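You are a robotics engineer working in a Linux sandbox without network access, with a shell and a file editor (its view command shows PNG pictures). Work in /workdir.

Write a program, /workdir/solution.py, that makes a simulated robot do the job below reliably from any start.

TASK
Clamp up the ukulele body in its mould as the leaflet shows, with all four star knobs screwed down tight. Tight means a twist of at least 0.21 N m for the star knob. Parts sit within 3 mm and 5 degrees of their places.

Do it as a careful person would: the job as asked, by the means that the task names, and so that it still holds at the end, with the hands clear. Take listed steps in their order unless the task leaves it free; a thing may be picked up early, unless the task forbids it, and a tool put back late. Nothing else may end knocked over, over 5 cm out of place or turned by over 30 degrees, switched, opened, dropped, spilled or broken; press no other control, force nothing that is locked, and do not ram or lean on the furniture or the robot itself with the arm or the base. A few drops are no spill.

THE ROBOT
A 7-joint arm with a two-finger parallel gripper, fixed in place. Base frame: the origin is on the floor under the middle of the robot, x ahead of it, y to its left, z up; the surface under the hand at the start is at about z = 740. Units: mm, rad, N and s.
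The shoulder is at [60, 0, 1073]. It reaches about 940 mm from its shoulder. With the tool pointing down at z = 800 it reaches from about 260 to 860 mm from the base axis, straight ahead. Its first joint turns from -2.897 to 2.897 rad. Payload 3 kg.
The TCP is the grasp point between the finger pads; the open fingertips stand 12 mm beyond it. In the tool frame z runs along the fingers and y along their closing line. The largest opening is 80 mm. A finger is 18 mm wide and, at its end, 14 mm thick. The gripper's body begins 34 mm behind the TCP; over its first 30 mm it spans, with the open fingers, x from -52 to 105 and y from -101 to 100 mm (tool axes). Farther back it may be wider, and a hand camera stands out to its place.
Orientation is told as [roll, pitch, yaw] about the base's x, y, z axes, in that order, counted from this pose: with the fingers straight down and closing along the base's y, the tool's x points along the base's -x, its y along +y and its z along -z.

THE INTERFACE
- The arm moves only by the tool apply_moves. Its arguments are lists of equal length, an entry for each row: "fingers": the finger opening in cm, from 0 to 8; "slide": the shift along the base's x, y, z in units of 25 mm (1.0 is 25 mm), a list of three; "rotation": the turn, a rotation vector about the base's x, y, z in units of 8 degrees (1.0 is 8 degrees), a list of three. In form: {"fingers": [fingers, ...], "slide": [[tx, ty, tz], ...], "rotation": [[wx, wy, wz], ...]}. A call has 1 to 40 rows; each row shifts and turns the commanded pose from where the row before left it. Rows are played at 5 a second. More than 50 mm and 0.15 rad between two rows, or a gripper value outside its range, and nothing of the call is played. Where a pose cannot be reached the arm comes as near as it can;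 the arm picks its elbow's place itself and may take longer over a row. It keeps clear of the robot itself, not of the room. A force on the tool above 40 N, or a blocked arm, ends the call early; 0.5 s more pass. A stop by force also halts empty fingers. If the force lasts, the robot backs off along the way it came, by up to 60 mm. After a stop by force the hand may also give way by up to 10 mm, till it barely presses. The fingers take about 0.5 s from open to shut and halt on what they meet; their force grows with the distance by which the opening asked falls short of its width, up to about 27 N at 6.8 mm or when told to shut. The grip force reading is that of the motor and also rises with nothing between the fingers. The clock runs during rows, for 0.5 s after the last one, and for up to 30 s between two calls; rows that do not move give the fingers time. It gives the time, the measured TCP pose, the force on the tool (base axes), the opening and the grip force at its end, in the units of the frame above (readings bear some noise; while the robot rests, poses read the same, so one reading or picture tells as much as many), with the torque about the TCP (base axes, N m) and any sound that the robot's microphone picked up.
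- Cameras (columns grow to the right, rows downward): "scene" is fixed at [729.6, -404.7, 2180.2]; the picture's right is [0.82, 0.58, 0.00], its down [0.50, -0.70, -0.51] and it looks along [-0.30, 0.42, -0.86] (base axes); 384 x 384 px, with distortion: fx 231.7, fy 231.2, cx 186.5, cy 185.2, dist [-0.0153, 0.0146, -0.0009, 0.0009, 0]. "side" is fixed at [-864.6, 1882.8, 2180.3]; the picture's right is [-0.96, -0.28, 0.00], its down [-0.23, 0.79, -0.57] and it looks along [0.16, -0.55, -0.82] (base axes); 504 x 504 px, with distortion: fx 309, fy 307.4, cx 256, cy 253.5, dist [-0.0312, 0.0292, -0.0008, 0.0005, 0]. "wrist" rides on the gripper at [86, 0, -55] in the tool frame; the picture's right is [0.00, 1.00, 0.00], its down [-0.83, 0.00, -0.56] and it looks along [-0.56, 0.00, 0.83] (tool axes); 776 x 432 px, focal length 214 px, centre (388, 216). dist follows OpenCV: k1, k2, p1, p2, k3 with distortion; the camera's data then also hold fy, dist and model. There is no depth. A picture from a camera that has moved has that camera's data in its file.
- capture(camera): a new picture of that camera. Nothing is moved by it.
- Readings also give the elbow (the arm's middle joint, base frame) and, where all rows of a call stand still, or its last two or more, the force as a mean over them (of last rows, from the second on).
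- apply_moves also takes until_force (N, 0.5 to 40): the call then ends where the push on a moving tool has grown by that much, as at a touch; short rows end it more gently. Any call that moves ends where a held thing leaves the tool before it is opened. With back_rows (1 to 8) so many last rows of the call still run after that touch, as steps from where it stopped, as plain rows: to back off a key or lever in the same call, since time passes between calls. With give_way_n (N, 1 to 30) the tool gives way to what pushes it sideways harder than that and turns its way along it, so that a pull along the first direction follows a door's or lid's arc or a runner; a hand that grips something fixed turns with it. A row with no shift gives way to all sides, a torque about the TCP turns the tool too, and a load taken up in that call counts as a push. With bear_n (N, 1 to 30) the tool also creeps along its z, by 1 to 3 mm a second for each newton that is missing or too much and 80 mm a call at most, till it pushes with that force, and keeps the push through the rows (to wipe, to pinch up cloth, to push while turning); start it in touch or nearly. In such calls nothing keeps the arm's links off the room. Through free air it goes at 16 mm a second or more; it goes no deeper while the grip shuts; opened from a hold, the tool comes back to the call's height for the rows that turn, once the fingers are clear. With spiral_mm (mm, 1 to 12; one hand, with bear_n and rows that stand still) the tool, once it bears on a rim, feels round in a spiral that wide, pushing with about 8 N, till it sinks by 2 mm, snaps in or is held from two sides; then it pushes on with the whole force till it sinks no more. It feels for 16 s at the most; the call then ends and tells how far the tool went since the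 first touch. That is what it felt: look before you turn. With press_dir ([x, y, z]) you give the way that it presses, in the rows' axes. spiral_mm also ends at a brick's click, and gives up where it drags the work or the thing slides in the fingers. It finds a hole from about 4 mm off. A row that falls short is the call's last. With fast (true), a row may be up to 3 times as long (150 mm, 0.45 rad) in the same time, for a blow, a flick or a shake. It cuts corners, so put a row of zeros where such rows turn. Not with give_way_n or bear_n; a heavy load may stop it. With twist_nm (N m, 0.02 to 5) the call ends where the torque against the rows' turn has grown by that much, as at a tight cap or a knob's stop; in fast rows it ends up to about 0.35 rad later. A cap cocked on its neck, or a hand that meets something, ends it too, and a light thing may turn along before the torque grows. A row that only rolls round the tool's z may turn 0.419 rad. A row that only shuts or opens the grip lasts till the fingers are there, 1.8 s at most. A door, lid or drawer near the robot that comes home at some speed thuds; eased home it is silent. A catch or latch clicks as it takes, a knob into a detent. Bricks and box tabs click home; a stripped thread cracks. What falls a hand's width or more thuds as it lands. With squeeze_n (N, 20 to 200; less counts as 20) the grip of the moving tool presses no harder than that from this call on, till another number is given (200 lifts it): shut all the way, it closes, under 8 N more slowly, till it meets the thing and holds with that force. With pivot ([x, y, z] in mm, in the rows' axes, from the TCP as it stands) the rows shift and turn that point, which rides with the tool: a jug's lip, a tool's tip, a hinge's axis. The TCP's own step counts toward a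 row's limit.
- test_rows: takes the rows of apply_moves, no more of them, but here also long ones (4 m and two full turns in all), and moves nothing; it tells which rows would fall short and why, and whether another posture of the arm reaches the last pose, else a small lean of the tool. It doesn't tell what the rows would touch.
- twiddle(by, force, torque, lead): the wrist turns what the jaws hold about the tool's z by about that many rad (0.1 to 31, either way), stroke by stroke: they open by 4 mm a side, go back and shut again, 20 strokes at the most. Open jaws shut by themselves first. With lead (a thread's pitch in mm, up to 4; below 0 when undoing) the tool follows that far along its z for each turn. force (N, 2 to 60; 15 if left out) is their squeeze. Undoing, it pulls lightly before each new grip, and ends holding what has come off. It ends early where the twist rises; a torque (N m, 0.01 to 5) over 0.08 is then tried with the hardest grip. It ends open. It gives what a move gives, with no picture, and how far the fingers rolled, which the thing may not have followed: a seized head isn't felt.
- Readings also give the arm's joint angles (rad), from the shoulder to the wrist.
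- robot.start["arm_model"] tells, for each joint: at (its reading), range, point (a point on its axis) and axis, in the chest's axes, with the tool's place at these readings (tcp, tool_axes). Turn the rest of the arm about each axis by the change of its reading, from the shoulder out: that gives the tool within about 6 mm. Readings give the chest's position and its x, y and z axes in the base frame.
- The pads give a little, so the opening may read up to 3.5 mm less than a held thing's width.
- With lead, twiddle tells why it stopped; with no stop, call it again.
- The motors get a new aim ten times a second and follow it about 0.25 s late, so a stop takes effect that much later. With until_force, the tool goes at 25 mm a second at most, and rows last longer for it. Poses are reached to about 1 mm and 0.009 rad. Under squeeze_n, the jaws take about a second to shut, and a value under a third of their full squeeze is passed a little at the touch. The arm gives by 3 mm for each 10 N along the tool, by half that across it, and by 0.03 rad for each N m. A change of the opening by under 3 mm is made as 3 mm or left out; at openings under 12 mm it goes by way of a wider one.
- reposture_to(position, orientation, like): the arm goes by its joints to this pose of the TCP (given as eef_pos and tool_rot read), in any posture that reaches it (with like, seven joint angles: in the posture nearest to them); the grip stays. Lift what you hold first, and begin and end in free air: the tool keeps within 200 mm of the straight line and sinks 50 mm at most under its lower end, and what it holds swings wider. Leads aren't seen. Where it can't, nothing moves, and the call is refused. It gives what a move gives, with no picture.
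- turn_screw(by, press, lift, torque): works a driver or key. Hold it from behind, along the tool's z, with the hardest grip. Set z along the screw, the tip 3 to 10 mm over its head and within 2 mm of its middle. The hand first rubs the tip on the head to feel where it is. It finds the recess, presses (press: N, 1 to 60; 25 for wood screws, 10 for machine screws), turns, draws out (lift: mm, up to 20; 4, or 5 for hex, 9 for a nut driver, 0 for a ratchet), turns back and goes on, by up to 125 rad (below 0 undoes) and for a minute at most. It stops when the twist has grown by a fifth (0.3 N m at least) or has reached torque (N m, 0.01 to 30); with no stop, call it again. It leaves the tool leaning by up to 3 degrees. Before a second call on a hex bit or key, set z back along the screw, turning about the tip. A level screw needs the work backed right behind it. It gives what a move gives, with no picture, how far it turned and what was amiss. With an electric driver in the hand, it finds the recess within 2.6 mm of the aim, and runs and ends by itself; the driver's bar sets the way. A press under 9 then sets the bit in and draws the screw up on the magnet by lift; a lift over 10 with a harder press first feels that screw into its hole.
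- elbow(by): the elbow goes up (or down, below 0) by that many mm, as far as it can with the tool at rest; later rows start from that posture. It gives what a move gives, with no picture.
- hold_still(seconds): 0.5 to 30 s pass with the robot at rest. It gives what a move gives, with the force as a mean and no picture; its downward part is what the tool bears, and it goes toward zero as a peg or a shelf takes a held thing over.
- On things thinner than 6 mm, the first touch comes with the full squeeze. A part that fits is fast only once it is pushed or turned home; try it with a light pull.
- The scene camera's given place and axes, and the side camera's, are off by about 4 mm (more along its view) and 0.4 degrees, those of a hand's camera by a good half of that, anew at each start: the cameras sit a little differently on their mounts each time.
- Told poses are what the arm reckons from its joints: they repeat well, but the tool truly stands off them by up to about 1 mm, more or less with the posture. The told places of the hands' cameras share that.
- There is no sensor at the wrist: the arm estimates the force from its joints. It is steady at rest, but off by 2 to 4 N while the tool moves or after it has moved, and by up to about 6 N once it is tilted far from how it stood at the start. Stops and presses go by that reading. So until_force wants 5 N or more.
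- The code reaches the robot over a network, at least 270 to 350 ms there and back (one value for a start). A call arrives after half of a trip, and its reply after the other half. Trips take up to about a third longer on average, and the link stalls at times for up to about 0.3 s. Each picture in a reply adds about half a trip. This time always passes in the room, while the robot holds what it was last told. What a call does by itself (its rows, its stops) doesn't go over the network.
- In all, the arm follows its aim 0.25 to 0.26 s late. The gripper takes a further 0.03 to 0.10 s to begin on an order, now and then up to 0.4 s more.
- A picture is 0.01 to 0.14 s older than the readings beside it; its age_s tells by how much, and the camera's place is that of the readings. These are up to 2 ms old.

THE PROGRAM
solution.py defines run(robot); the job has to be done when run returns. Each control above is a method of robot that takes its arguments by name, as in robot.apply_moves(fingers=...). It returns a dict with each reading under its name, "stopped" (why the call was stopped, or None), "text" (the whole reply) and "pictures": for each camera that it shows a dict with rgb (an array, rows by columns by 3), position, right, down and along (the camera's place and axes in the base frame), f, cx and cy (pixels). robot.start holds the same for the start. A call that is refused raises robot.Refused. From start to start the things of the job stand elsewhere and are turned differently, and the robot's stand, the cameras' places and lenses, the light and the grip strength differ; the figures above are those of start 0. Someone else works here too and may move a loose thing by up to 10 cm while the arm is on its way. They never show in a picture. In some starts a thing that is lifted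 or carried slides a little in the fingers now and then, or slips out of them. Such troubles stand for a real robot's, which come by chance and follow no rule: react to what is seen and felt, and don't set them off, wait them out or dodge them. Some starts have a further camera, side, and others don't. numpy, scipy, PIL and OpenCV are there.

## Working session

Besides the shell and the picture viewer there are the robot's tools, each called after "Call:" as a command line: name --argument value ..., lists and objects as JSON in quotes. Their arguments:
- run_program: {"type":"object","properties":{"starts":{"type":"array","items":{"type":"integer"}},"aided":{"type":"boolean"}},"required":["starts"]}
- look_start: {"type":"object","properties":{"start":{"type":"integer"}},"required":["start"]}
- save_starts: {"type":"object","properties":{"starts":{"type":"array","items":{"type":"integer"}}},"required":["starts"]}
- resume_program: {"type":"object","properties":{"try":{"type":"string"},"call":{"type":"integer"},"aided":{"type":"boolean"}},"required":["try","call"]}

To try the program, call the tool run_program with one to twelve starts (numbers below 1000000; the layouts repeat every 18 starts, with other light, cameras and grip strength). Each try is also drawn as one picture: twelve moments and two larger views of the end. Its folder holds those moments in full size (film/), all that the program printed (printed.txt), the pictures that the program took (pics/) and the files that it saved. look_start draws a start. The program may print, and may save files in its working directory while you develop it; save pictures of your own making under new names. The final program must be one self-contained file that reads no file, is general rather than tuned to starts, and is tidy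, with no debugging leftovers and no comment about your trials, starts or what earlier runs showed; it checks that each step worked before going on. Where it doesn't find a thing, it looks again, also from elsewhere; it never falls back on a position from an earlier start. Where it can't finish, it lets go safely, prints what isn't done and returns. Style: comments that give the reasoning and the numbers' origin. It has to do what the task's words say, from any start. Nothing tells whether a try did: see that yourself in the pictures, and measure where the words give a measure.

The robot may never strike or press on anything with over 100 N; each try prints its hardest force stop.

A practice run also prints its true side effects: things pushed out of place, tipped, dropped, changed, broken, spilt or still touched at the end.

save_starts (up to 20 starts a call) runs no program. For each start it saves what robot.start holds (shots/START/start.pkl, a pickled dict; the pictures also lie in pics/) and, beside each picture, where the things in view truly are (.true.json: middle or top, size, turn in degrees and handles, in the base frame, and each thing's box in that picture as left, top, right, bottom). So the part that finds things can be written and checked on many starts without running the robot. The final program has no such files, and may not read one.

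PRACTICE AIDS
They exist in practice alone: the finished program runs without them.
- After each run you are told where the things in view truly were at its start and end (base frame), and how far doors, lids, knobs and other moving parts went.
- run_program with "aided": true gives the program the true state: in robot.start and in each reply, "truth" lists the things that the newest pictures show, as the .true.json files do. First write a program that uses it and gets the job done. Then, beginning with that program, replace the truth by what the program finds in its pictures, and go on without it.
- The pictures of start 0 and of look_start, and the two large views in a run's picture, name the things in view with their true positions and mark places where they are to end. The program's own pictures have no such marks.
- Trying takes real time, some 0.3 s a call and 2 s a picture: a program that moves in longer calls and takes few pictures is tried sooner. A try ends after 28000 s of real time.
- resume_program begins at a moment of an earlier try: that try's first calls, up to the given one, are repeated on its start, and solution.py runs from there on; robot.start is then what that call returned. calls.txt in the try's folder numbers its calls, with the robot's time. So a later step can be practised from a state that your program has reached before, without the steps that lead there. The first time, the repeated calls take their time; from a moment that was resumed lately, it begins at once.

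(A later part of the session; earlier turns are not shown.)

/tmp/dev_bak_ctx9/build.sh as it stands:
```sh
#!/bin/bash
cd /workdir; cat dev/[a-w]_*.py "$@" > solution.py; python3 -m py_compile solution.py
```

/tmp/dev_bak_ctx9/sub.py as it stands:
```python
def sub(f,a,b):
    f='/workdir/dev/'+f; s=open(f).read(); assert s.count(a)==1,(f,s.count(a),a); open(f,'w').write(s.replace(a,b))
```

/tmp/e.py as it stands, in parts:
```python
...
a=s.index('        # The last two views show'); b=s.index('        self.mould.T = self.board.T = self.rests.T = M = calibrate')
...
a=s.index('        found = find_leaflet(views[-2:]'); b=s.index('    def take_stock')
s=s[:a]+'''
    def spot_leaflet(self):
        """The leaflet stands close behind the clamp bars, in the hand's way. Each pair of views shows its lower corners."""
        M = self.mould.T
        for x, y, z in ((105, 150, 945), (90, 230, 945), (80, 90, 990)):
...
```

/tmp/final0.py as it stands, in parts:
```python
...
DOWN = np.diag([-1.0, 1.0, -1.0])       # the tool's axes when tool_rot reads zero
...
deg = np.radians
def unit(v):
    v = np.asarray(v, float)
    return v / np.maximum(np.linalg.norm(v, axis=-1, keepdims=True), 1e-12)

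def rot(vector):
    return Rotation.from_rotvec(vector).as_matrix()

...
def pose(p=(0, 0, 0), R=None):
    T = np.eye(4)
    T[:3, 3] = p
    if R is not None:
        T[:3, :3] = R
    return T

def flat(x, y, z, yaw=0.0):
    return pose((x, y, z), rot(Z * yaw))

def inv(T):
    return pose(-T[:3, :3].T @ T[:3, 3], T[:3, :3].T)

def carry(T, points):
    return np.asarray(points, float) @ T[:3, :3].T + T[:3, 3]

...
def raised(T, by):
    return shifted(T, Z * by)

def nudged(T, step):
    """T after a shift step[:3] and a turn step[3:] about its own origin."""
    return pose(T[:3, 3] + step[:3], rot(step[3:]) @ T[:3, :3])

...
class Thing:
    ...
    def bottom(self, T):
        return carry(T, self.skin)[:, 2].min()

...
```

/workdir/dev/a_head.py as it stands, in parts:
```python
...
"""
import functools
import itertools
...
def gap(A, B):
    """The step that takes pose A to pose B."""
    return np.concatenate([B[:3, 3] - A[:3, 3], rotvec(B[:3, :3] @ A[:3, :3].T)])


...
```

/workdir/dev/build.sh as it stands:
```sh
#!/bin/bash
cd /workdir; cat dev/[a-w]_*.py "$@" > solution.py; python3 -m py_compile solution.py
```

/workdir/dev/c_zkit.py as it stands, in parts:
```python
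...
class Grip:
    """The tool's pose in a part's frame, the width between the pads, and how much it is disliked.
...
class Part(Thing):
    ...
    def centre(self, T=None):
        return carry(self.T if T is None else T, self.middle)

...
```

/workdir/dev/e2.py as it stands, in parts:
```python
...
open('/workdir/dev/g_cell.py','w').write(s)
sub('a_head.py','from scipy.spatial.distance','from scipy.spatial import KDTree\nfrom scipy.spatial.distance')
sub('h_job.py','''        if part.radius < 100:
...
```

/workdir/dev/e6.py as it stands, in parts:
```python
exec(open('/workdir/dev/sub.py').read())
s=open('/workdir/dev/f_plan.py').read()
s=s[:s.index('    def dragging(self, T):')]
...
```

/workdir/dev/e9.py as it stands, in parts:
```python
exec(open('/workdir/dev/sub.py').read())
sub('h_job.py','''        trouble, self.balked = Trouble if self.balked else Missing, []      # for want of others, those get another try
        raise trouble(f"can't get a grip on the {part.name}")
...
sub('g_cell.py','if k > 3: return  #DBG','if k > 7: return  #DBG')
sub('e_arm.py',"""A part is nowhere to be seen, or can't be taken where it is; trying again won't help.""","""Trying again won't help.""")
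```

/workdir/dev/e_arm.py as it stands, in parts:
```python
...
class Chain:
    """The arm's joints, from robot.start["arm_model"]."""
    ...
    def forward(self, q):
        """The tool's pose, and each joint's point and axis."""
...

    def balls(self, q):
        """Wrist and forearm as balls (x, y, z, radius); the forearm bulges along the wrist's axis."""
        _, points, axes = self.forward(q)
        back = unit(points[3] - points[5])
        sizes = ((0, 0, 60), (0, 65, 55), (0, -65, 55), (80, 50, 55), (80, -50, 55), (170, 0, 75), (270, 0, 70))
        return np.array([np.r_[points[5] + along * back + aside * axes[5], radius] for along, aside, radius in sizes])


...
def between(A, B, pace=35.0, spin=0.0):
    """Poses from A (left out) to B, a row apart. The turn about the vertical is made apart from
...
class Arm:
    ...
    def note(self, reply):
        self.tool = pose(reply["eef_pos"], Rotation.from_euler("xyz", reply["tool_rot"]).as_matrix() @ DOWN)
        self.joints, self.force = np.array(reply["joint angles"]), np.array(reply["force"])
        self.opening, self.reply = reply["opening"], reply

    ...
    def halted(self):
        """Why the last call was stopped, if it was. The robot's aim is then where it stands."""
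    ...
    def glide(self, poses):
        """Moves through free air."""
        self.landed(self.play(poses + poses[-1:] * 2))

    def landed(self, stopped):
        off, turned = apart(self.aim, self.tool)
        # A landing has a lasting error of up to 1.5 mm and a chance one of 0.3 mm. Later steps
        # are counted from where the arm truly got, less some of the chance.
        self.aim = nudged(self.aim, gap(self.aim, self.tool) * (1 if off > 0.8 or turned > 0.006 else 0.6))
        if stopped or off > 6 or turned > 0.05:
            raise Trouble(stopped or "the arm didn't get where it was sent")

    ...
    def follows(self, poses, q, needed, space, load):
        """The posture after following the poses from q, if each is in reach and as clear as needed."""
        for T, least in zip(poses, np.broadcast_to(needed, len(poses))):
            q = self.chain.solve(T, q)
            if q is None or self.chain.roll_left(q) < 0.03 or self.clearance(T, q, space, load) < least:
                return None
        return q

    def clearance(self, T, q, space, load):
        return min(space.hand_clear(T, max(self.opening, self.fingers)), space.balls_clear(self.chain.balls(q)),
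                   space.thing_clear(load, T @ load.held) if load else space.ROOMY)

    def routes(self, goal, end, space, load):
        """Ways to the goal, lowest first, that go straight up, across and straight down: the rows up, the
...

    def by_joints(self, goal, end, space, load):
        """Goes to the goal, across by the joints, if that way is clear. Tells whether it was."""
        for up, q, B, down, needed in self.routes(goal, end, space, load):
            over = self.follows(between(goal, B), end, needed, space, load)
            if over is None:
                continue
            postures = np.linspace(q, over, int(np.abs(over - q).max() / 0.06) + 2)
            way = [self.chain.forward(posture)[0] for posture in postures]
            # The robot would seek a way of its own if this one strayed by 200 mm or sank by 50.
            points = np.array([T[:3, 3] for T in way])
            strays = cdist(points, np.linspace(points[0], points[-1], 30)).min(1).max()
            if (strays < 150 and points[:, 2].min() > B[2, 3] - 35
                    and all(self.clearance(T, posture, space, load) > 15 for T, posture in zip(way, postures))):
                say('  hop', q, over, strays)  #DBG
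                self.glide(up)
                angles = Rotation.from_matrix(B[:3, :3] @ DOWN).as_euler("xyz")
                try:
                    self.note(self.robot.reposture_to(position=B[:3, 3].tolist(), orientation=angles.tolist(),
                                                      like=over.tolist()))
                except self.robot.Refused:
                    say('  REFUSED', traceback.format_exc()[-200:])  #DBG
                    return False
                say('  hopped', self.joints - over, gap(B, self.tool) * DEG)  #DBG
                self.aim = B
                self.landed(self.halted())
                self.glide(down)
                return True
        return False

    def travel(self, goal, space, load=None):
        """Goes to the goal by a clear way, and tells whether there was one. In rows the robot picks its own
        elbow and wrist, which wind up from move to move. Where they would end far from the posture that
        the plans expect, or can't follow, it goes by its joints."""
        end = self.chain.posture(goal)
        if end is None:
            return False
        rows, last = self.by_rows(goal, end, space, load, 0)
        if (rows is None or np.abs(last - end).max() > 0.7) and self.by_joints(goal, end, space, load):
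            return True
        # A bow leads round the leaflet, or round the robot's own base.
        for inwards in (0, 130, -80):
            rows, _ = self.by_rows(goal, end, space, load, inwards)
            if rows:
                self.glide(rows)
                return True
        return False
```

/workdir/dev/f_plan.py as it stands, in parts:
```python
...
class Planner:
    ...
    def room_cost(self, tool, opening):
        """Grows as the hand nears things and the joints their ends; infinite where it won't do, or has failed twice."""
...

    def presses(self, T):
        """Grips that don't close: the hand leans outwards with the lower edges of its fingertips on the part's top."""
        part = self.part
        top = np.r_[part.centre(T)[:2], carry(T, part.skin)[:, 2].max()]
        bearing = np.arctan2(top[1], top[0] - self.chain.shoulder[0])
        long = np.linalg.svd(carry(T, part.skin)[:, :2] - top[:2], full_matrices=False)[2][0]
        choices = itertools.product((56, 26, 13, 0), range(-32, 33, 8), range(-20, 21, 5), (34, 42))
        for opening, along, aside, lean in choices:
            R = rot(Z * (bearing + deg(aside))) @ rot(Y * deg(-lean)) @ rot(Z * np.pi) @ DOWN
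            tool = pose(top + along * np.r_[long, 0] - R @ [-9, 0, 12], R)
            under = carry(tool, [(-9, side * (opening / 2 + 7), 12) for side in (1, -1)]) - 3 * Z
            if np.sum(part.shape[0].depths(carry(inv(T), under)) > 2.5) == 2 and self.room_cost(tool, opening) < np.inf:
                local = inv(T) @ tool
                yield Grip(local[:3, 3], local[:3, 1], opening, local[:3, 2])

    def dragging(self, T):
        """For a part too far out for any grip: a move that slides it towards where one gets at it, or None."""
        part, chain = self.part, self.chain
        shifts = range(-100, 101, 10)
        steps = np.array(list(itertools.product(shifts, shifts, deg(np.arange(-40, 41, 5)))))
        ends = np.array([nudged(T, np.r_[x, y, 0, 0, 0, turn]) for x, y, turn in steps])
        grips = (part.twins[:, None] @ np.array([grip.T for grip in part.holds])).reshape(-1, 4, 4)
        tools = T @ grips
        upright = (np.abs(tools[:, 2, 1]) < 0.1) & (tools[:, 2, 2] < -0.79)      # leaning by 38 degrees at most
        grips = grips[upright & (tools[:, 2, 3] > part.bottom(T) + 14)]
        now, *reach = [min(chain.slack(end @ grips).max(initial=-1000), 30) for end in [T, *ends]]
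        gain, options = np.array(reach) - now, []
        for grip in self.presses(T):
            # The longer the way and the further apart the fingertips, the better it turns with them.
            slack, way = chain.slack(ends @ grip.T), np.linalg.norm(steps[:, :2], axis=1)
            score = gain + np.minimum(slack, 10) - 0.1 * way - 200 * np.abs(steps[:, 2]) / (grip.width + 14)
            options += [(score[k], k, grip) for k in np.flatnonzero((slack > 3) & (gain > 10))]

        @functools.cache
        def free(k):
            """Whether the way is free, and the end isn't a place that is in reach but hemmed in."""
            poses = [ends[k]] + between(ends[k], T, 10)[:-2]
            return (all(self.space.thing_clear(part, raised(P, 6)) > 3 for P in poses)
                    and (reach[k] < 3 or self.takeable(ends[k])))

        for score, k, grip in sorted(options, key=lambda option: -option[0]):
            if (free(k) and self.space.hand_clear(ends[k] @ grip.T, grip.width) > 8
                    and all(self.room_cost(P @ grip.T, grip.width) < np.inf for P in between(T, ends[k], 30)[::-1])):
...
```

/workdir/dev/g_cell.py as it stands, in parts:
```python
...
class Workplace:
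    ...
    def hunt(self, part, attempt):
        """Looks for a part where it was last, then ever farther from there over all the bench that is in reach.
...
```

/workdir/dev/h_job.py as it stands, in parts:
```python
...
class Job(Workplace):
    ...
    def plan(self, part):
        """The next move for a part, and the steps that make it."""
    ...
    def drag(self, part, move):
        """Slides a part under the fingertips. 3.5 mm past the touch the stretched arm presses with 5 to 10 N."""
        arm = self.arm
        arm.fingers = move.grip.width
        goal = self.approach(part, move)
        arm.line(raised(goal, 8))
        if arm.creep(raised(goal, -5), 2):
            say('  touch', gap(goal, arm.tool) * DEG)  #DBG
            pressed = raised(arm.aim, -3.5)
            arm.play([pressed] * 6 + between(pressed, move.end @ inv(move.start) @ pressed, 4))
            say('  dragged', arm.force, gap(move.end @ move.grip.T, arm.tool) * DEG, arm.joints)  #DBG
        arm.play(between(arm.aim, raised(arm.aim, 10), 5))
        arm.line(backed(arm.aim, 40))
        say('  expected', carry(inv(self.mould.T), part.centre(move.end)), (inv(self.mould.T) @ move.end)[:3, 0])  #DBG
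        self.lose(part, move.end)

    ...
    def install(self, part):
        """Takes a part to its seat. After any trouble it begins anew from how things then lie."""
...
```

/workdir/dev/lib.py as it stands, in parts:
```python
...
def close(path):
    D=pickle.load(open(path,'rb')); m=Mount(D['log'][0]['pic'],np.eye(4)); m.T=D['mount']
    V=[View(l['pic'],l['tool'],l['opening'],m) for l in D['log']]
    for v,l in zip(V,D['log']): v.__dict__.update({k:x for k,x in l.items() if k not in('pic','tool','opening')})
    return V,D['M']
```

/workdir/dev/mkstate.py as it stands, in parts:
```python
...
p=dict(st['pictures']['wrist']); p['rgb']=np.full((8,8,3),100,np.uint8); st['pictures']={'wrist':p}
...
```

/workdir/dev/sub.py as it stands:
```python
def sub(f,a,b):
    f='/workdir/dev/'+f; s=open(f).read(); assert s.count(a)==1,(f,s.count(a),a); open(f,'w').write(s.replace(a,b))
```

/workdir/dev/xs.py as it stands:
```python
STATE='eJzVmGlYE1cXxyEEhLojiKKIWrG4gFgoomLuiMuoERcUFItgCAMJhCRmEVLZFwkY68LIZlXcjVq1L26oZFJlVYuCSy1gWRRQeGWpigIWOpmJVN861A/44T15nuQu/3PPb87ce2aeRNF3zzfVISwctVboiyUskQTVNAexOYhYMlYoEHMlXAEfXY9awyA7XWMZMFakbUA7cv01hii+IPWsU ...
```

View /workdir/runs/036_start63/film.png

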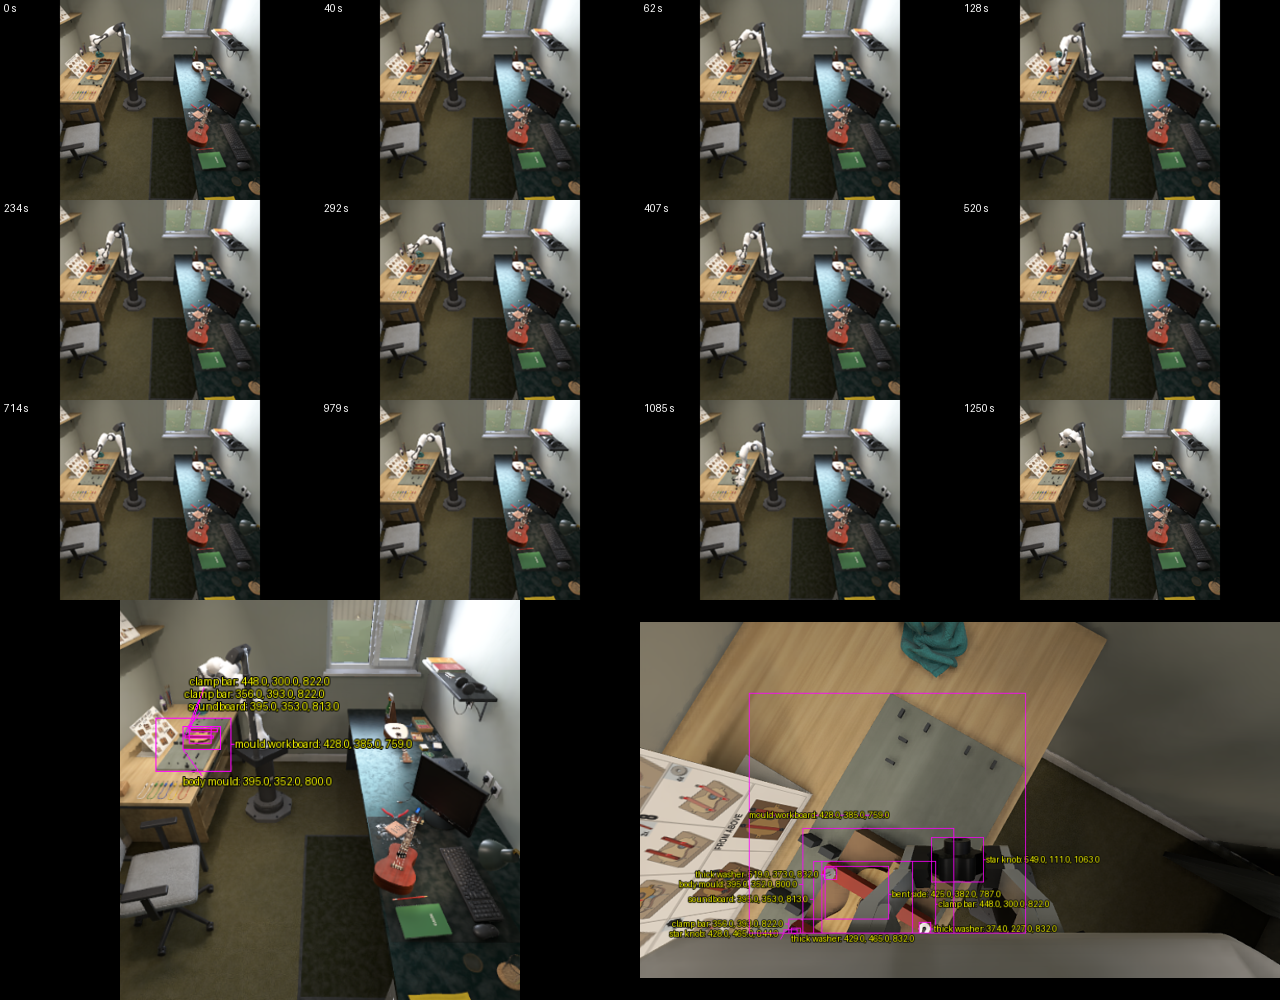

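```bash
cd /workdir && cat dev/mkstate.py; sed -n '/c515/,$p' runs/036_start63/log.txt | grep "hop\|TROUBLE" | cut -c1-170 | tail -24; cat > dev/x11.py <<'P'


import pickle
np.set_printoptions(precision=2,suppress=True,linewidth=200)
def say(*a): pass
def run(robot):
    S=pickle.loads(__import__('zlib').decompress(__import__('base64').b64decode(STATE)))
    chain=Chain(S['start']); q=np.array(robot.start['joint angles']); print(q, robot.start['eef_pos'], robot.start['tool_rot'], chain.range.T)
    over=np.array([0.12,0.38,0.09,2.38,-0.1,0.36,0.03])
    def hop(p,like=True,dz=0):
        B=raised(chain.forward(p)[0],dz); a=Rotation.from_matrix(B[:3,:3]@DOWN).as_euler('xyz')
        try:
            r=robot.reposture_to(position=B[:3,3].tolist(),orientation=a.tolist(),**(dict(like=p.tolist()) if like else {}))
            print('OK',p,B[:3,3],np.array(r['joint angles']),r['t']); return True
        except robot.Refused as e: print('refused',p,B[:3,3],a,e)
    for t in np.linspace(0,1,6):
        T=chain.forward(q+t*(over-q))[0]; print(t,T[:3,3],T[:3,2],T[:3,0])
    if hop(over): return
    if hop(over,dz=100): return
    for t in (0.9,0.75,0.5,0.25,0.1):
        if hop(q+t*(over-q)): break
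    hop(over)
P
python3 dev/mkstate.py runs/036_start63 108 16 2>&1 | tail -2; head -c 200 dev/xs.py
```

```text
# usage: mkstate.py run picture# ndone [call] -> dev/xs.py
exec(open('/workdir/dev/lib.py').read())
import base64,zlib
run=sys.argv[1]; D=pickle.load(open(f'/workdir/runs/{run}/close.pkl','rb')); l=D['log'][int(sys.argv[2])-1]; n=int(sys.argv[3])
st=pickle.load(open(f"/workdir/shots/{int(run.split('start')[1].split('_')[0])%18}/start.pkl",'rb'))
st={k:v for k,v in st.items() if k in('arm_model','chest position','chest axes','pictures')}
p=dict(st['pictures']['wrist']); p['rgb']=np.full((8,8,3),100,np.uint8); st['pictures']={'wrist':p}
S=dict(start=st,mount=D['mount'],M=D['M'],leaflet=l['leaflet'],parts=l['parts'],done=[k<n for k in range(19)],call=l.get('call') or int(sys.argv[4]))
open('/workdir/dev/xs.py','w').write(f"\nSTATE={base64.b64encode(zlib.compress(pickle.dumps(S))).decode()!r}\n"); print('call',S['call'])
[109 c557 1126s]   hop [ 0.86  0.5  -0.63  2.27 -2.37  0.1  -0.16] [ 0.12  0.38  0.09  2.38 -0.1   0.36  0.03] 25.95
[109 c559 1130s] TROUBLE no clear way for the arm 29.4 [ -63.07 -275.1   804.3 ] 1] | joints allow a turn about the tool's z of: [2.618, -4.014] | chest position: [0.1, 0
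[109 c560 1133s]   hop [ 0.95  0.48 -0.73  2.29 -2.3   0.06 -0.23] [ 0.11  0.33  0.1   2.39 -0.08  0.4   0.02] 28.17
[109 c562 1137s] TROUBLE no clear way for the arm 29.4 [ -63.21 -275.1   821.  ] 9] | joints allow a turn about the tool's z of: [2.793, -4.014] | chest position: [0.1, 0
[109 c563 1139s]   hop [ 1.03  0.45 -0.83  2.31 -2.24  0.02 -0.3 ] [ 0.1   0.29  0.11  2.4  -0.07  0.44  0.02] 30.52
[109 c565 1143s] TROUBLE no clear way for the arm 29.4 [ -63.28 -275.45  838.6 ] 0] | joints allow a turn about the tool's z of: [2.793, -4.014] | chest position: [0.1, 0
[109 c566 1145s]   hop [ 1.13  0.44 -0.95  2.32 -2.18 -0.02 -0.37] [ 0.1   0.25  0.12  2.4  -0.06  0.48  0.01] 34.37
[109 c568 1149s] TROUBLE no clear way for the arm 29.4 [ -62.64 -275.1   855.7 ] 0] | joints allow a turn about the tool's z of: [2.793, -4.014] | chest position: [0.1, 0
[109 c569 1151s]   hop [ 1.25  0.46 -1.09  2.33 -2.12 -0.08 -0.41] [ 0.09  0.2   0.13  2.4  -0.05  0.52 -0.  ] 40.2
[109 c571 1153s] TROUBLE no clear way for the arm 29.4 [ -62.71 -275.45  872.8 ] 0] | joints allow a turn about the tool's z of: [2.793, -4.014] | chest position: [0.1, 0
[109 c572 1155s]   hop [ 1.37  0.49 -1.23  2.33 -2.1  -0.15 -0.42] [ 0.09  0.16  0.13  2.4  -0.04  0.56 -0.01] 48.88
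[109 c574 1158s] TROUBLE no clear way for the arm 29.4 [ -63.14 -275.03  890.5 ] 9] | joints allow a turn about the tool's z of: [2.967, -4.014] | chest position: [0.1, 0
[109 c575 1160s]   hop [ 1.46  0.54 -1.34  2.32 -2.09 -0.22 -0.41] [ 0.09  0.12  0.14  2.4  -0.03  0.61 -0.02] 59.79
[109 c577 1162s] TROUBLE no clear way for the arm 29.4 [ -63.21 -275.52  907.5 ] 0] | joints allow a turn about the tool's z of: [6.283, -4.014] | chest position: [0.1, 0
[109 c578 1166s] TROUBLE no clear way for the arm 29.4 [ -62.64 -275.38  924.4 ] ts allow a turn about the tool's z of: [2.793, -4.014] | chest position: [0.2, 0.0, 1073.
[109 c579 1169s] TROUBLE no clear way for the arm 29.4 [ -63.35 -274.96  941.2 ] ts allow a turn about the tool's z of: [2.793, -4.014] | chest position: [0.1, 0.2, 1073.
[109 c580 1172s] TROUBLE no clear way for the arm 29.4 [ -62.93 -275.24  958.6 ] 0] | joints allow a turn about the tool's z of: [2.618, -4.014] | chest position: [0.1, 0
[109 c581 1177s] TROUBLE no clear way for the arm 29.4 [ -63.28 -274.89  975.6 ] 1] | joints allow a turn about the tool's z of: [2.618, -4.014] | chest position: [0.1, 0
[109 c582 1182s] TROUBLE no clear way for the arm 29.4 [ -63.14 -275.03  993.7 ] ts allow a turn about the tool's z of: [2.443, -4.014] | chest position: [0.2, 0.0, 1073.
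[109 c583 1185s] TROUBLE no clear way for the arm 29.4 [ -63.21 -274.96 1010.4 ] .0] | joints allow a turn about the tool's z of: [2.269, -3.84] | chest position: [0.1, 0
[109 c584 1188s] TROUBLE no clear way for the arm 29.4 [ -62.71 -274.89 1027.7 ] nts allow a turn about the tool's z of: [2.269, -3.84] | chest position: [0.1, 0.1, 1073.
[109 c585 1191s] TROUBLE no clear way for the arm 29.4 [ -63.21 -275.52 1045.4 ] .1] | joints allow a turn about the tool's z of: [2.094, -3.84] | chest position: [0.1, 0
[109 c586 1192s] TROUBLE no clear way for the arm 29.4 [ -62.36 -275.24 1062.  ] .9] | joints allow a turn about the tool's z of: [1.745, -3.84] | chest position: [0.1, 0
[109 c587 1194s] TROUBLE no clear way for the arm 29.4 [ -63.77 -274.82 1070.3 ] ad) | joints allow a turn about the tool's z of: [1.745, -3.84] | chest position: [0.1, 0
                                   ~~~~^^^^^^^^^^^^^^^^^^^^^^^^^^^^^^^^^^^^^^^
FileNotFoundError: [Errno 2] No such file or directory: '/workdir/runs/runs/036_start63/close.pkl'

STATE='eJzVmGlYE1cXxyEEhLojiKKIWrG4gFgoomLuiMuoERcUFItgCAMJhCRmEVLZFwkY68LIZlXcjVq1L26oZFJlVYuCSy1gWRRQeGWpigIWOpmJVN861A/44T15nuQu/3PPb87ce2aeRNF3zzfVISwctVboiyUskQTVNAexOYhYMlYoEHMlXAEfXY9awyA7XWMZ
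```

```bash
cd /workdir && python3 dev/mkstate.py 036_start63 109 16 && dev/build.sh dev/x11.py dev/xs.py && grep -n "c55[0-9]\|c515\|c520" runs/036_start63/log.txt | cut -c1-80 | head -3
```

```text
call 553
241:[102 c515 1001s]   review star knob [-0.16 -0.35  0.44  0.06 -0.06  0.47] 0.
242:[102 c515 1001s]   review star knob [ 0.02  0.01 -0.01  0.04 -0.02  0.31] 0.
243:[102 c515 1010s] guesses [('star', 0.87), ('star', 0.67), ('star', 0.64), ('
```

Call:
resume_program --try "036_start63" --call 557

```text
start 63: the program ran to its end; ended at 1189 s after 5 calls; force stops 0; side effects: mould knob is still touched; picture: runs/037_start63/film.png
truly, at the start (base frame, mm): bent side middle [636.0, 109.0, 778.0], turned -135.0 degrees; bent side middle [555.0, 190.0, 778.0], turned -135.0 degrees; neck block middle [757.0, 355.0, 765.0], turned 164.0 degrees; tail block middle [695.0, 333.0, 778.0], turned -64.0 degrees; waist spreader middle [828.0, 298.0, 749.0], turned -91.0 degrees; medium brace middle [801.0, 153.0, 766.0], turned -45.0 degrees; short brace middle [742.0, 212.0, 766.0], turned 45.0 degrees; long brace middle [674.0, 26.0, 766.0], turned -45.0 degrees; soundboard middle [228.0, 564.0, 768.0], turned 45.0 degrees; clamp bar middle [506.0, 463.0, 787.0], turned 45.0 degrees; clamp bar middle [542.0, 500.0, 787.0], turned 45.0 degrees; body mould middle [395.0, 352.0, 800.0], turned -45.0 degrees; mould workboard middle [428.0, 385.0, 759.0], turned -45.0 degrees; mould leaflet middle [622.0, 657.0, 873.0], turned -46.0 degrees
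truly, at the end (base frame, mm): bent side middle [425.0, 382.0, 787.0], turned -45.0 degrees; bent side middle [365.0, 322.0, 787.0], turned -45.0 degrees; neck block middle [466.0, 281.0, 787.0], turned 135.0 degrees; tail block middle [321.0, 426.0, 787.0], turned -45.0 degrees; waist spreader middle [414.0, 334.0, 774.0], turned -45.0 degrees; soundboard middle [395.0, 353.0, 813.0], turned -45.0 degrees; clamp bar middle [356.0, 393.0, 822.0], turned -45.0 degrees; clamp bar middle [448.0, 300.0, 822.0], turned -45.0 degrees; star knob middle [553.0, 112.0, 796.0], turned 106.0 degrees; body mould middle [395.0, 352.0, 800.0], turned -45.0 degrees; mould workboard middle [428.0, 385.0, 759.0], turned -45.0 degrees
truly, parts that move: care kit box right side turns from 90 (shut) to 0 (open) degrees: 0 at the start, 0 to 0 on the way, 0 at the end
[ 0.88  0.5  -0.64  2.28 -2.37  0.1  -0.15] [544.1, 112.6, 804.0] [0.004, 0.635, 2.878] [[-2.86 -1.73 -2.86  0.1  -2.86 -0.58 -3.65]
 [ 2.86  1.73  2.86  3.04  2.86  3.12  2.08]]
0.0 [544.13 112.58 804.21] [ 0.57 -0.16 -0.8 ] [ 0.78 -0.21  0.59]
0.2 [552.01 130.34 797.81] [ 0.52 -0.2  -0.83] [ 0.54 -0.67  0.5 ]
0.4 [562.24 134.02 798.47] [ 0.43 -0.24 -0.87] [ 0.14 -0.94  0.32]
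0.6000000000000001 [567.58 127.27 801.  ] [ 0.3  -0.23 -0.93] [-0.33 -0.94  0.13]
0.8 [564.36 117.47 803.26] [ 0.15 -0.15 -0.98] [-0.73 -0.68 -0.  ]
1.0 [553.51 112.09 805.99] [ 0.02  0.   -1.  ] [-0.96 -0.26 -0.02]
refused [ 0.12  0.38  0.09  2.38 -0.1   0.36  0.03] [553.51 112.09 805.99] [-0.   -0.02  0.27] it found no way there; nothing moved
refused [ 0.12  0.38  0.09  2.38 -0.1   0.36  0.03] [553.51 112.09 905.99] [-0.   -0.02  0.27] it found no way there; nothing moved
refused [ 0.2   0.39  0.02  2.37 -0.33  0.33  0.01] [559.66 113.85 804.43] [-0.11 -0.03  0.51] it found no way there; nothing moved
OK [ 0.31  0.41 -0.09  2.35 -0.67  0.3  -0.02] [566.   119.76 802.72] [ 0.31  0.41 -0.09  2.35 -0.65  0.3  -0.03] 1187.1
OK [ 0.12  0.38  0.09  2.38 -0.1   0.36  0.03] [553.51 112.09 805.99] [ 0.09  0.38  0.12  2.38 -0.13  0.36  0.05] 1188.9
```

```bash
cd /workdir && python3 - <<'P'
exec(open('dev/sub.py').read())
s=open('dev/e_arm.py').read()
a=s.index('    def by_joints(self'); b=s.index('    def travel(self')
new='''    def hop(self, end, T):
        """Goes straight in the joints' angles to a posture with the tool at T, and tells whether it got there.
        A way that the robot wouldn't keep to, or refuses, is made in halves."""
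        if self.chain.direct(self.joints, end):
            angles = Rotation.from_matrix(T[:3, :3] @ DOWN).as_euler("xyz")
            with contextlib.suppress(self.robot.Refused):
                self.note(self.robot.reposture_to(position=T[:3, 3].tolist(), orientation=angles.tolist(),
                                                  like=end.tolist()))
                say('  hopped', self.joints - end, gap(T, self.tool) * DEG)  #DBG
                self.aim = T
                self.landed(self.halted())
                return True
        say('  HALVED', self.joints, end, self.chain.direct(self.joints, end))  #DBG
        middle = (self.joints + end) / 2
        return np.abs(end - middle).max() > 0.2 and self.hop(middle, self.chain.forward(middle)[0]) and self.hop(end, T)

    def by_joints(self, goal, end, space, load, wide):
        """Goes to the goal, across by the joints, if that way is clear, and direct or allowed to swing `wide`.
        Tells whether it did."""
        for up, q, B, down, needed in self.routes(goal, end, space, load):
            over = self.follows(between(goal, B), end, needed, space, load)
            if over is None or not (wide or self.chain.direct(q, over)):
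                continue
            postures = np.linspace(q, over, int(np.abs(over - q).max() / 0.06) + 2)
            if all(self.clearance(self.chain.forward(posture)[0], posture, space, load) > 15 for posture in postures):
                say('  hop', q, over, 'WIDE' * wide)  #DBG
                self.glide(up)
                if not self.hop(over, B):
                    return False
                self.glide(down)
                return True
        return False

'''
s=s[:a]+new+s[b:]
open('dev/e_arm.py','w').write(s)
sub('e_arm.py','and self.by_joints(goal, end, space, load):','and self.by_joints(goal, end, space, load, False):')
sub('e_arm.py','''                self.glide(rows)
                return True
        return False''','''                self.glide(rows)
                return True
        return self.by_joints(goal, end, space, load, True)''')
sub('e_arm.py','''    def balls(self, q):''','''    def direct(self, start, end):
        """Whether the robot would go straight in the joints' angles between two postures. It seeks a way
        of its own where the tool would stray by 200 mm or sink by 50."""
        points = np.array([self.forward(q)[0][:3, 3] for q in np.linspace(start, end, 30)])
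        strays = cdist(points, np.linspace(points[0], points[-1], 30)).min(1).max()
        return strays < 150 and points[:, 2].min() > points[[0, -1], 2].min() - 35

    def balls(self, q):''')
sub('a_head.py','import functools','import contextlib\nimport functools')
P
python3 dev/mkstate.py 036_start63 98 16 && cat > dev/x12.py <<'P'


def main(w):
    w.install(w.parts[16]); print('done')
P
dev/build.sh dev/x4.py dev/xs.py dev/x12.py
```

```text
call 502
```

Call:
resume_program --try "036_start63" --call 503

```text
start 63: the program ran to its end; ended at 1234 s after 94 calls; force stops 0; side effects: none; picture: runs/038_start63/film.png
truly, at the start (base frame, mm): bent side middle [636.0, 109.0, 778.0], turned -135.0 degrees; bent side middle [555.0, 190.0, 778.0], turned -135.0 degrees; neck block middle [757.0, 355.0, 765.0], turned 164.0 degrees; tail block middle [695.0, 333.0, 778.0], turned -64.0 degrees; waist spreader middle [828.0, 298.0, 749.0], turned -91.0 degrees; medium brace middle [801.0, 153.0, 766.0], turned -45.0 degrees; short brace middle [742.0, 212.0, 766.0], turned 45.0 degrees; long brace middle [674.0, 26.0, 766.0], turned -45.0 degrees; soundboard middle [228.0, 564.0, 768.0], turned 45.0 degrees; clamp bar middle [506.0, 463.0, 787.0], turned 45.0 degrees; clamp bar middle [542.0, 500.0, 787.0], turned 45.0 degrees; body mould middle [395.0, 352.0, 800.0], turned -45.0 degrees; mould workboard middle [428.0, 385.0, 759.0], turned -45.0 degrees; mould leaflet middle [622.0, 657.0, 873.0], turned -46.0 degrees
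truly, at the end (base frame, mm): bent side middle [425.0, 382.0, 787.0], turned -45.0 degrees; bent side middle [365.0, 323.0, 787.0], turned -45.0 degrees; neck block middle [466.0, 281.0, 787.0], turned 135.0 degrees; tail block middle [321.0, 426.0, 787.0], turned -45.0 degrees; waist spreader middle [414.0, 334.0, 774.0], turned -45.0 degrees; soundboard middle [395.0, 353.0, 813.0], turned -45.0 degrees; clamp bar middle [356.0, 393.0, 822.0], turned -45.0 degrees; clamp bar middle [448.0, 300.0, 822.0], turned -45.0 degrees; thick washer middle [429.0, 465.0, 832.0], turned -108.0 degrees; thick washer middle [283.0, 319.0, 832.0], turned -107.0 degrees; thick washer middle [519.0, 373.0, 832.0], turned -110.0 degrees; thick washer middle [374.0, 227.0, 832.0], turned -106.0 degrees; star knob middle [282.0, 319.0, 849.0], turned -15.0 degrees; star knob middle [83.0, 651.0, 762.0], turned -149.0 degrees; star knob middle [428.0, 465.0, 844.0], turned -17.0 degrees; body mould middle [395.0, 352.0, 800.0], turned -45.0 degrees
truly, parts that move: care kit box right side turns from 90 (shut) to 0 (open) degrees: 0 at the start, 0 to 0 on the way, 0 at the end
done
```

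```bash
cd /workdir && grep -v "refit\|review\|guesses" runs/038_start63/log.txt | cut -c1-200 | head -60
```

```text
[0 c502 446s] plan star knob stops 2 cost 16.52 grip [ 0.    4.68 -7.26] [1. 0. 0.] tilt [54. 36.]
[1 c505 452s] TROUBLE the star knob isn't where it was 39.7 [-158.8  537.6  785.3] , 1.077, -0.651, 1.674, -0.611] | elbow: [-75.0, 292.1, 1129.9] | chest position: [0.1, 0.0, 1073.2] | chest axes: [[
[1 c505 452s] hunt star knob 0 [-138.75  497.85  752.7 ]
[4 c514 467s] found star knob 0.88 at [-93.4 564.  749.5] up [-0.  0. -1.] x [-0.65  0.76 -0.  ]
[4 c514 496s] plan star knob stops 3 cost 21.67 grip [ 0.   -1.76 -7.93] [-1. -0. -0.] tilt [36. 36.]
[4 c514 496s]   hop [1.72 0.52 0.02 1.84 0.12 0.94 0.5 ] [ 2.2   0.6  -0.49  2.12 -0.4  -0.13 -2.35] 
[4 c516 501s]   HALVED [1.72 0.52 0.02 1.84 0.12 0.94 0.5 ] [ 2.2   0.6  -0.49  2.12 -0.4  -0.13 -2.35] True
[4 c517 502s]   hopped [ 0.03  0.01 -0.03  0.    0.03 -0.   -0.02] [-0.78  0.14 -0.03  0.12 -0.22  0.24]
[4 c518 502s]   HALVED [ 1.99  0.57 -0.27  1.98 -0.11  0.41 -0.95] [ 2.2   0.6  -0.49  2.12 -0.4  -0.13 -2.35] True
[4 c519 503s]   hopped [-0.03 -0.01  0.03 -0.   -0.06  0.01  0.05] [-0.13  0.21  0.03 -0.11 -0.06  0.1 ]
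[4 c520 503s]   HALVED [ 2.07  0.58 -0.35  2.05 -0.32  0.15 -1.6 ] [ 2.2   0.6  -0.49  2.12 -0.4  -0.13 -2.35] True
[4 c521 503s]   hopped [-0.03 -0.01  0.02 -0.01 -0.06  0.01  0.05] [-0.22  0.23  0.29 -0.07  0.06  0.31]
[4 c522 503s]   HALVED [ 2.11  0.58 -0.4   2.08 -0.42  0.02 -1.93] [ 2.2   0.6  -0.49  2.12 -0.4  -0.13 -2.35] True
[4 c523 503s]   HALVED [ 2.11  0.58 -0.4   2.08 -0.42  0.02 -1.93] [ 2.15  0.59 -0.45  2.1  -0.41 -0.05 -2.14] True
[5 c529 507s]   gripped 29.1 [ 0.4 -0.1 -0.5] [ 0.09 -0.04 -0.35 -0.01  0.02  0.02]
[6 c533 514s]   held [ 1.1   0.21 -0.17] [ 0.52 -1.26  0.09] 0.83 29.1
[6 c535 516s]    STOP apply_moves stopped in row 3: the force on the tool changed by as much as was asked; the commanded pose now lies on the row's line, as far along as the tool got [546.2, 118.9, 77
[6 c535 516s]   set down stopped in row 3:  [-1.5 -0.6  1.5] [ 0.74 -0.04  2.97  0.25  0.23  0.03]
[7 c539 534s] plan star knob stops 2 cost 15.41 grip [ 0.    4.01 -7.93] [-1. -0. -0.] tilt [36. 54.]
[8 c545 541s]   gripped 29.3 [-1.6 -1.7  0.1] [-0.43  0.16 -0.04  0.09 -0.21  0.09]
[9 c549 545s]   held [ 0.41 -0.01 -0.9 ] [-0.93 -0.1  -0.28] 0.88 29.3
[9 c551 547s]   set down None [-0.1  0.3  4. ] [ 0.26 -0.02  0.49 -0.11  0.2   0.22]
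[10 c555 553s] plan star knob stops 1 cost 7.5 grip [0.   6.93 5.51] [-1. -0. -0.] tilt [36. 54.]
[11 c561 557s]   gripped 29.4 [-1.6 -1.3 -0.1] [-0.06  0.31  0.27 -0.07  0.23  0.18]
[12 c565 563s]   held [ 1.74  0.17 -0.66] [0.31 0.11 0.69] 0.82 29.4
[12 c567 564s]   set down None [-0.9 -0.6  1.7] [ 0.14  0.24 -0.04  0.09  0.18  0.05]
[13 c571 566s] plan star knob stops 0 cost 1.95 grip [0. 0. 8.] [0. 1. 0.] tilt [0. 0.]
[14 c577 571s]   gripped 25.6 [ 0.2 -0.1  0.5] [ 0.19 -0.01  0.86 -0.1   0.12  0.37]
[15 c581 578s]   held [0.94 0.01 0.26] [-0.63 -0.43  0.01] 0.82 25.6
[15 c581 579s]   mould [0.13 0.19 0.22] [-0.05  0.03 -0.03] 0.95
[15 c583 581s]    STOP apply_moves stopped in row 2: the force on the tool changed by as much as was asked; the commanded pose now lies on the row's line, as far along as the tool got [282.5, 320.1, 8
[16 c585 585s]   held [-0.44 -0.    0.35] [-0.14 -0.4   0.47] 0.82 25.6
[16 c585 585s]   enter 0 stopped in row 2:  [ 0.  -2.7  0.3] heights -0.23 0.03 [ 0.46  0.02 12.    0.39 -0.05 -0.34]
[17 c591 601s]   held [-0.07 -0.    0.08] [-0.02  0.04  0.02] 0.84 25.6
[17 c591 601s]   enter 1.0 None [-0.5 -0.9  1. ] heights -3.22 -3.13 [-0.62 -0.13  8.93 -0.06 -0.16  0.16]
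[17 c592 603s]   down None [-0.1 -1.   0.8] [-0.76 -0.14  7.93 -0.06 -0.16  0.16]
[18 c596 605s] == star knob 0.95 0.95 [ 0.07 -0.37  0.09  0.01  0.    0.43] [ 0.15 -0.78  0.67  0.16  0.11  0.39]
```

```bash
cd /workdir && python3 dev/mkstate.py 036_start67 39 4 && python3 - <<'P'
exec(open('dev/sub.py').read())
sub('h_job.py','pressed = raised(arm.aim, -3.5)','pressed = raised(arm.aim, -PRESS)')
P
cat > dev/x12.py <<'P'


PRESS=9
def main(w):
    p=w.parts[4]
    for k in range(3):
        if p.T is None: w.hunt(p,k)
        move,steps=w.plan(p)
        if steps[0]!=w.drag: break
        w.drag(p,move)
    if p.T is None: w.hunt(p,k)
    print('done')
P
dev/build.sh dev/x4.py dev/xs.py dev/x12.py
```

```text
call 149
```

Call:
resume_program --try "036_start67" --call 149

```text
start 67: the program ran to its end; ended at 597 s after 61 calls; force stops 0; side effects: none; picture: runs/039_start67/film.png
truly, at the start (base frame, mm): bent side middle [627.0, -322.0, 778.0], turned 180.0 degrees; bent side middle [627.0, -208.0, 778.0], turned 180.0 degrees; neck block middle [785.0, -226.0, 778.0], turned -68.0 degrees; tail block middle [850.0, -128.0, 778.0], turned 120.0 degrees; waist spreader middle [894.0, -300.0, 749.0], turned -99.0 degrees; medium brace middle [775.0, -408.0, 766.0], turned -90.0 degrees; long brace middle [595.0, -408.0, 766.0], turned -90.0 degrees; soundboard middle [660.0, 288.0, 768.0], turned 0.0 degrees; clamp bar middle [785.0, 20.0, 787.0], turned 0.0 degrees; clamp bar middle [837.0, 20.0, 787.0], turned 0.0 degrees; thick washer middle [570.0, 402.0, 764.0], turned -90.0 degrees; thick washer middle [640.0, 402.0, 764.0], turned -90.0 degrees; thick washer middle [710.0, 402.0, 764.0], turned -90.0 degrees; thick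 washer middle [780.0, 402.0, 764.0], turned -90.0 degrees; star knob middle [489.0, 501.0, 749.0], turned -85.0 degrees; star knob middle [474.0, 478.0, 755.0], turned -112.0 degrees
truly, at the end (base frame, mm): bent side middle [671.0, 20.0, 787.0], turned -90.0 degrees; bent side middle [587.0, 20.0, 787.0], turned -90.0 degrees; neck block middle [628.0, -80.0, 787.0], turned -90.0 degrees; tail block middle [628.0, 124.0, 787.0], turned -91.0 degrees; waist spreader middle [896.0, -265.0, 749.0], turned -142.0 degrees; medium brace middle [775.0, -408.0, 766.0], turned -90.0 degrees; short brace middle [775.0, -325.0, 766.0], turned 0.0 degrees; soundboard middle [660.0, 288.0, 768.0], turned 0.0 degrees; clamp bar middle [785.0, 20.0, 787.0], turned 0.0 degrees; clamp bar middle [837.0, 20.0, 787.0], turned 0.0 degrees; star knob middle [489.0, 501.0, 749.0], turned -85.0 degrees; star knob middle [474.0, 478.0, 755.0], turned -112.0 degrees; star knob middle [552.0, 496.0, 749.0], turned -177.0 degrees; star knob middle [780.0, 498.0, 753.0], turned -11.0 degrees; mould workboard middle [675.0, 20.0, 759.0], turned -90.0 degrees; mould leaflet middle [1026.0, 30.0, 873.0], turned -88.0 degrees
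done
```

```bash
cd /workdir && grep -v "review\|guesses\| hop\|hunt" runs/039_start67/log.txt | cut -c1-250 | head -60
```

```text
[0 c149 127s] drag 78.33 [ 0.   70.    0.52] -83.77 -5.82 26 [-15.45  24.24  -1.23] [ 4.1  20.48] 42.0
[0 c149 127s] plan waist spreader stops dragging cost -78.33 grip [-15.45  24.24  -1.23] [-0.91  0.   -0.41] tilt [42. 42.]
[1 c152 132s]   refit waist spreader [-1.16  0.46 -0.5   0.07  0.    0.17] 0.97
[1 c154 133s]    STOP apply_moves stopped in row 7: the force on the tool changed by as much as was asked; the commanded pose now lies on the row's line, as far along as the tool got [888.8, -314.8, 774.0] [-0.4, -0.4, 0.7]
[1 c154 133s]   touch [ 1.16 -0.52  0.98 -0.08 -0.14  0.3 ]
[1 c155 135s]   dragged [ 2.5 -5.3 11.9] [-1.15 -3.47  0.06 -0.28 -0.65  0.15] [-0.54  1.42  0.41  0.9  -0.66  0.17 -2.98]
[1 c157 136s]   expected [ 266.4  -249.85  749.3 ] [-0.25  0.97  0.  ]
[4 c168 148s] found waist spreader 0.97 at [ 269.3 -296.5  749.3] up [0. 1. 0.] x [0.21 0.98 0.  ]
[4 c168 164s] drag 79.85 [ 0.   50.    0.52] -77.12 0.35 26 [ 7.67 24.28  0.67] [ 0.21 21.35] 34.0
[4 c168 165s] plan waist spreader stops dragging cost -79.85 grip [ 7.67 24.28  0.67] [-0.9  -0.   -0.44] tilt [34. 34.]
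[5 c173 171s]   refit waist spreader [-1.59  0.23 -0.2   0.01 -0.    0.66] 0.98
[5 c175 172s]    STOP apply_moves stopped in row 7: the force on the tool changed by as much as was asked; the commanded pose now lies on the row's line, as far along as the tool got [898.4, -269.2, 773.9] [1.0, -0.2, 0.3]
[5 c175 172s]   touch [ 0.79 -0.03  0.52 -0.14  0.14 -0.28]
[5 c176 174s]   dragged [ 0.6 -4.4 11.2] [ 0.   -3.33  0.02 -0.6  -0.53  0.63] [-0.47  1.35  0.34  0.93 -0.45  0.32 -3.11]
[5 c178 175s]   expected [ 269.27 -246.47  749.3 ] [-0.31  0.95  0.  ]
[8 c189 188s] found waist spreader 0.96 at [ 268.9 -286.   749.3] up [0. 1. 0.] x [0.17 0.99 0.  ]
[8 c189 205s] drag 79.23 [ 0.   10.    0.52] -70.43 2.41 26 [ 7.65 24.28  0.66] [ 3.94 13.89] 34.0
[8 c189 205s] plan waist spreader stops dragging cost -79.23 grip [ 7.65 24.28  0.66] [-0.88 -0.   -0.47] tilt [34. 34.]
[9 c194 212s]   refit waist spreader [-0.95  0.15 -0.34  0.02  0.01  0.18] 0.98
[9 c196 213s]    STOP apply_moves stopped in row 7: the force on the tool changed by as much as was asked; the commanded pose now lies on the row's line, as far along as the tool got [898.7, -259.6, 774.0] [1.5, -0.4, 0.5]
[9 c196 213s]   touch [ 1.1  -0.85  0.76 -0.14 -0.17  0.26]
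[9 c197 215s]   dragged [ 3.4 -1.5 10.1] [ 1.41 -2.08  0.12 -0.19 -0.7   0.11] [-0.5   1.41  0.39  0.82 -0.43  0.37 -3.2 ]
[9 c199 216s]   expected [ 268.89 -276.02  749.3 ] [-0.35  0.94  0.  ]
[12 c210 229s] found waist spreader 0.95 at [ 268.5 -285.4  749.3] up [0. 1. 0.] x [0.17 0.99 0.  ]
```

```bash
cd /workdir && python3 - <<'P'
exec(open('dev/sub.py').read())
s=open('dev/f_plan.py').read()
a=s.index('    def presses(self, T):'); b=s.index('        @functools.cache\n        def free(k):')
new='''    def presses(self, T):
        """Grips that don't close. The hand leans outwards and a little aside: one fingertip hangs behind the
        part's end to push it, and the other bears on its top to steer it. Yields each with those two points."""
        part, points = self.part, carry(T, self.part.skin)
        top = np.r_[part.centre(T)[:2], points[:, 2].max()]
        bearing, under = np.arctan2(top[1], top[0] - self.chain.shoulder[0]), min(7, np.ptp(points[:, 2]) / 2)
        choices = itertools.product((66, 46, 26, 16), (1, -1), (0, -3, -6), range(-20, 21, 4), (34, 42))
        for opening, way, outwards, aside, lean in choices:
            level = flat(*top, bearing + deg(aside)) @ pose(outwards * X)
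            x, y, _ = carry(inv(level), points).T
            ahead, back = way * level[:3, 1], np.min(way * y[np.abs(x) < 8], initial=0)
            heel = level[:3, 3] + (back - 2.5) * ahead - under * Z
            R = level[:3, :3] @ rot(X * way * np.arcsin(under / opening)) @ rot(Y * deg(-lean)) @ rot(Z * np.pi) @ DOWN
            tool = pose(heel - R @ [-9, way * opening / 2, 12], R)
            toe = carry(tool, (-9, -way * opening / 2, 12))
            depths = part.shape[0].depths(carry(inv(T), [heel + 9 * ahead, toe - 3 * Z]))
            if np.sum(depths > 2.5) == 2 and self.room_cost(tool, opening) < np.inf:
                local = inv(T) @ tool
                yield Grip(local[:3, 3], local[:3, 1], opening, local[:3, 2]), np.array([heel, toe])

    def dragging(self, T):
        """For a part too far out for any grip: a move that slides it towards where one gets at it, or None."""
        part, chain = self.part, self.chain
        shifts = range(-100, 101, 10)
        steps = np.array(list(itertools.product(shifts, shifts, deg(np.arange(-40, 41, 5)))))
        ends = np.array([nudged(T, np.r_[x, y, 0, 0, 0, turn]) for x, y, turn in steps])
        grips = (part.twins[:, None] @ np.array([grip.T for grip in part.holds])).reshape(-1, 4, 4)
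        tools = T @ grips
        upright = (np.abs(tools[:, 2, 1]) < 0.1) & (tools[:, 2, 2] < -0.79)      # leaning by 38 degrees at most
        grips = grips[upright & (tools[:, 2, 3] > part.bottom(T) + 14)]
        now, *reach = [min(chain.slack(end @ grips).max(initial=-1000), 30) for end in [T, *ends]]
        gain, options = np.array(reach) - now, []
        for grip, tips in self.presses(T):
            # It follows only while both fingertips go mostly ahead, the better the further apart they are.
            ways = np.array([(ends @ np.r_[carry(inv(T), tip), 1])[:, :3] - tip for tip in tips])
            ahead, slack = np.min(unit(ways) @ unit(tips[1] - tips[0]), 0), chain.slack(ends @ grip.T)
            score = gain + np.minimum(slack, 10) + 40 * ahead + grip.width / 4
            options += [(score[k], k, grip) for k in np.flatnonzero((slack > 3) & (gain > 10) & (ahead > 0.75))]

'''
s=s[:a]+new+s[b:]
open('dev/f_plan.py','w').write(s)
P
cat dev/lib.py | head -30; cat dev/t28.py | head -30
```

```text
import time
import glob,os,pickle,sys,json
_g=globals(); say=print; import numpy as np; DEG=np.array([1,1,1,57.3,57.3,57.3])
for _f in sorted(glob.glob('/workdir/dev/[a-w]_*.py')):
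    exec(compile(open(_f).read(),_f,'exec'),_g)
np.set_printoptions(precision=2,suppress=True,linewidth=170)
def tool_of(r): return pose(r['eef_pos'],Rotation.from_euler('xyz',r['tool_rot']).as_matrix()@DOWN)
def load(path):
    L=pickle.load(open(path,'rb')); mount=Mount(L[0]['pic'],tool_of(L[0]['r']))
    V=[View(l['pic'],tool_of(l['r']),l['r']['opening'],mount) for l in L]
    for v,l in zip(V,L): v.truth=l.get('truth')
    return V
def grid(ims,n):
    ims=list(ims)
    while len(ims)%n: ims.append(ims[0]*0)
    return np.vstack([np.hstack(ims[k:k+n]) for k in range(0,len(ims),n)])
def show(v,C,w,h,s,bodies=(),gamma=.7,others=(),past_hand=True,spacing=2.0,pts=None,text=None):
    c=v.project(np.array(C,float))
    M=np.array([[1/s,0,c[0]-w/2/s],[0,1/s,c[1]-h/2/s]])
    im=cv2.warpAffine(np.ascontiguousarray(v.rgb[:,:,::-1]),M,(w,h),flags=cv2.INTER_CUBIC|cv2.WARP_INVERSE_MAP)
    im=(255*(im/255.)**gamma).astype(np.uint8)
    def dot(p,col):
        q=(p-c)*s+[w/2,h/2]
        if np.all(np.abs(q)<1e4): cv2.circle(im,tuple(int(x) for x in np.round(q*16)),16,col,-1,cv2.LINE_AA,4)
    for k,(b,T) in enumerate(bodies):
        e=Edges(v,b,T,list(others)+[x for j,x in enumerate(bodies) if j!=k],spacing,past_hand)
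        for p in e.pixels: dot(p,(0,255,0))
    if pts is not None:
        for p in v.project(pts): dot(p,(255,0,255))
    if text: cv2.putText(im,str(text),(3,14),0,.5,(0,255,255),1,cv2.LINE_AA)
# world of a run at a picture
exec(open('/workdir/dev/t27.py').read().split("if __name__")[0])
def world(run,i=-1):
    V,M=close(f'/workdir/runs/{run}/close.pkl'); w=job(V[i],M); w.arm=type('A',(),{})(); w.V=V
    w.arm.chain=Chain(pickle.load(open(f'/workdir/shots/{int(run.split("start")[1])%18}/start.pkl','rb'))); return w
```

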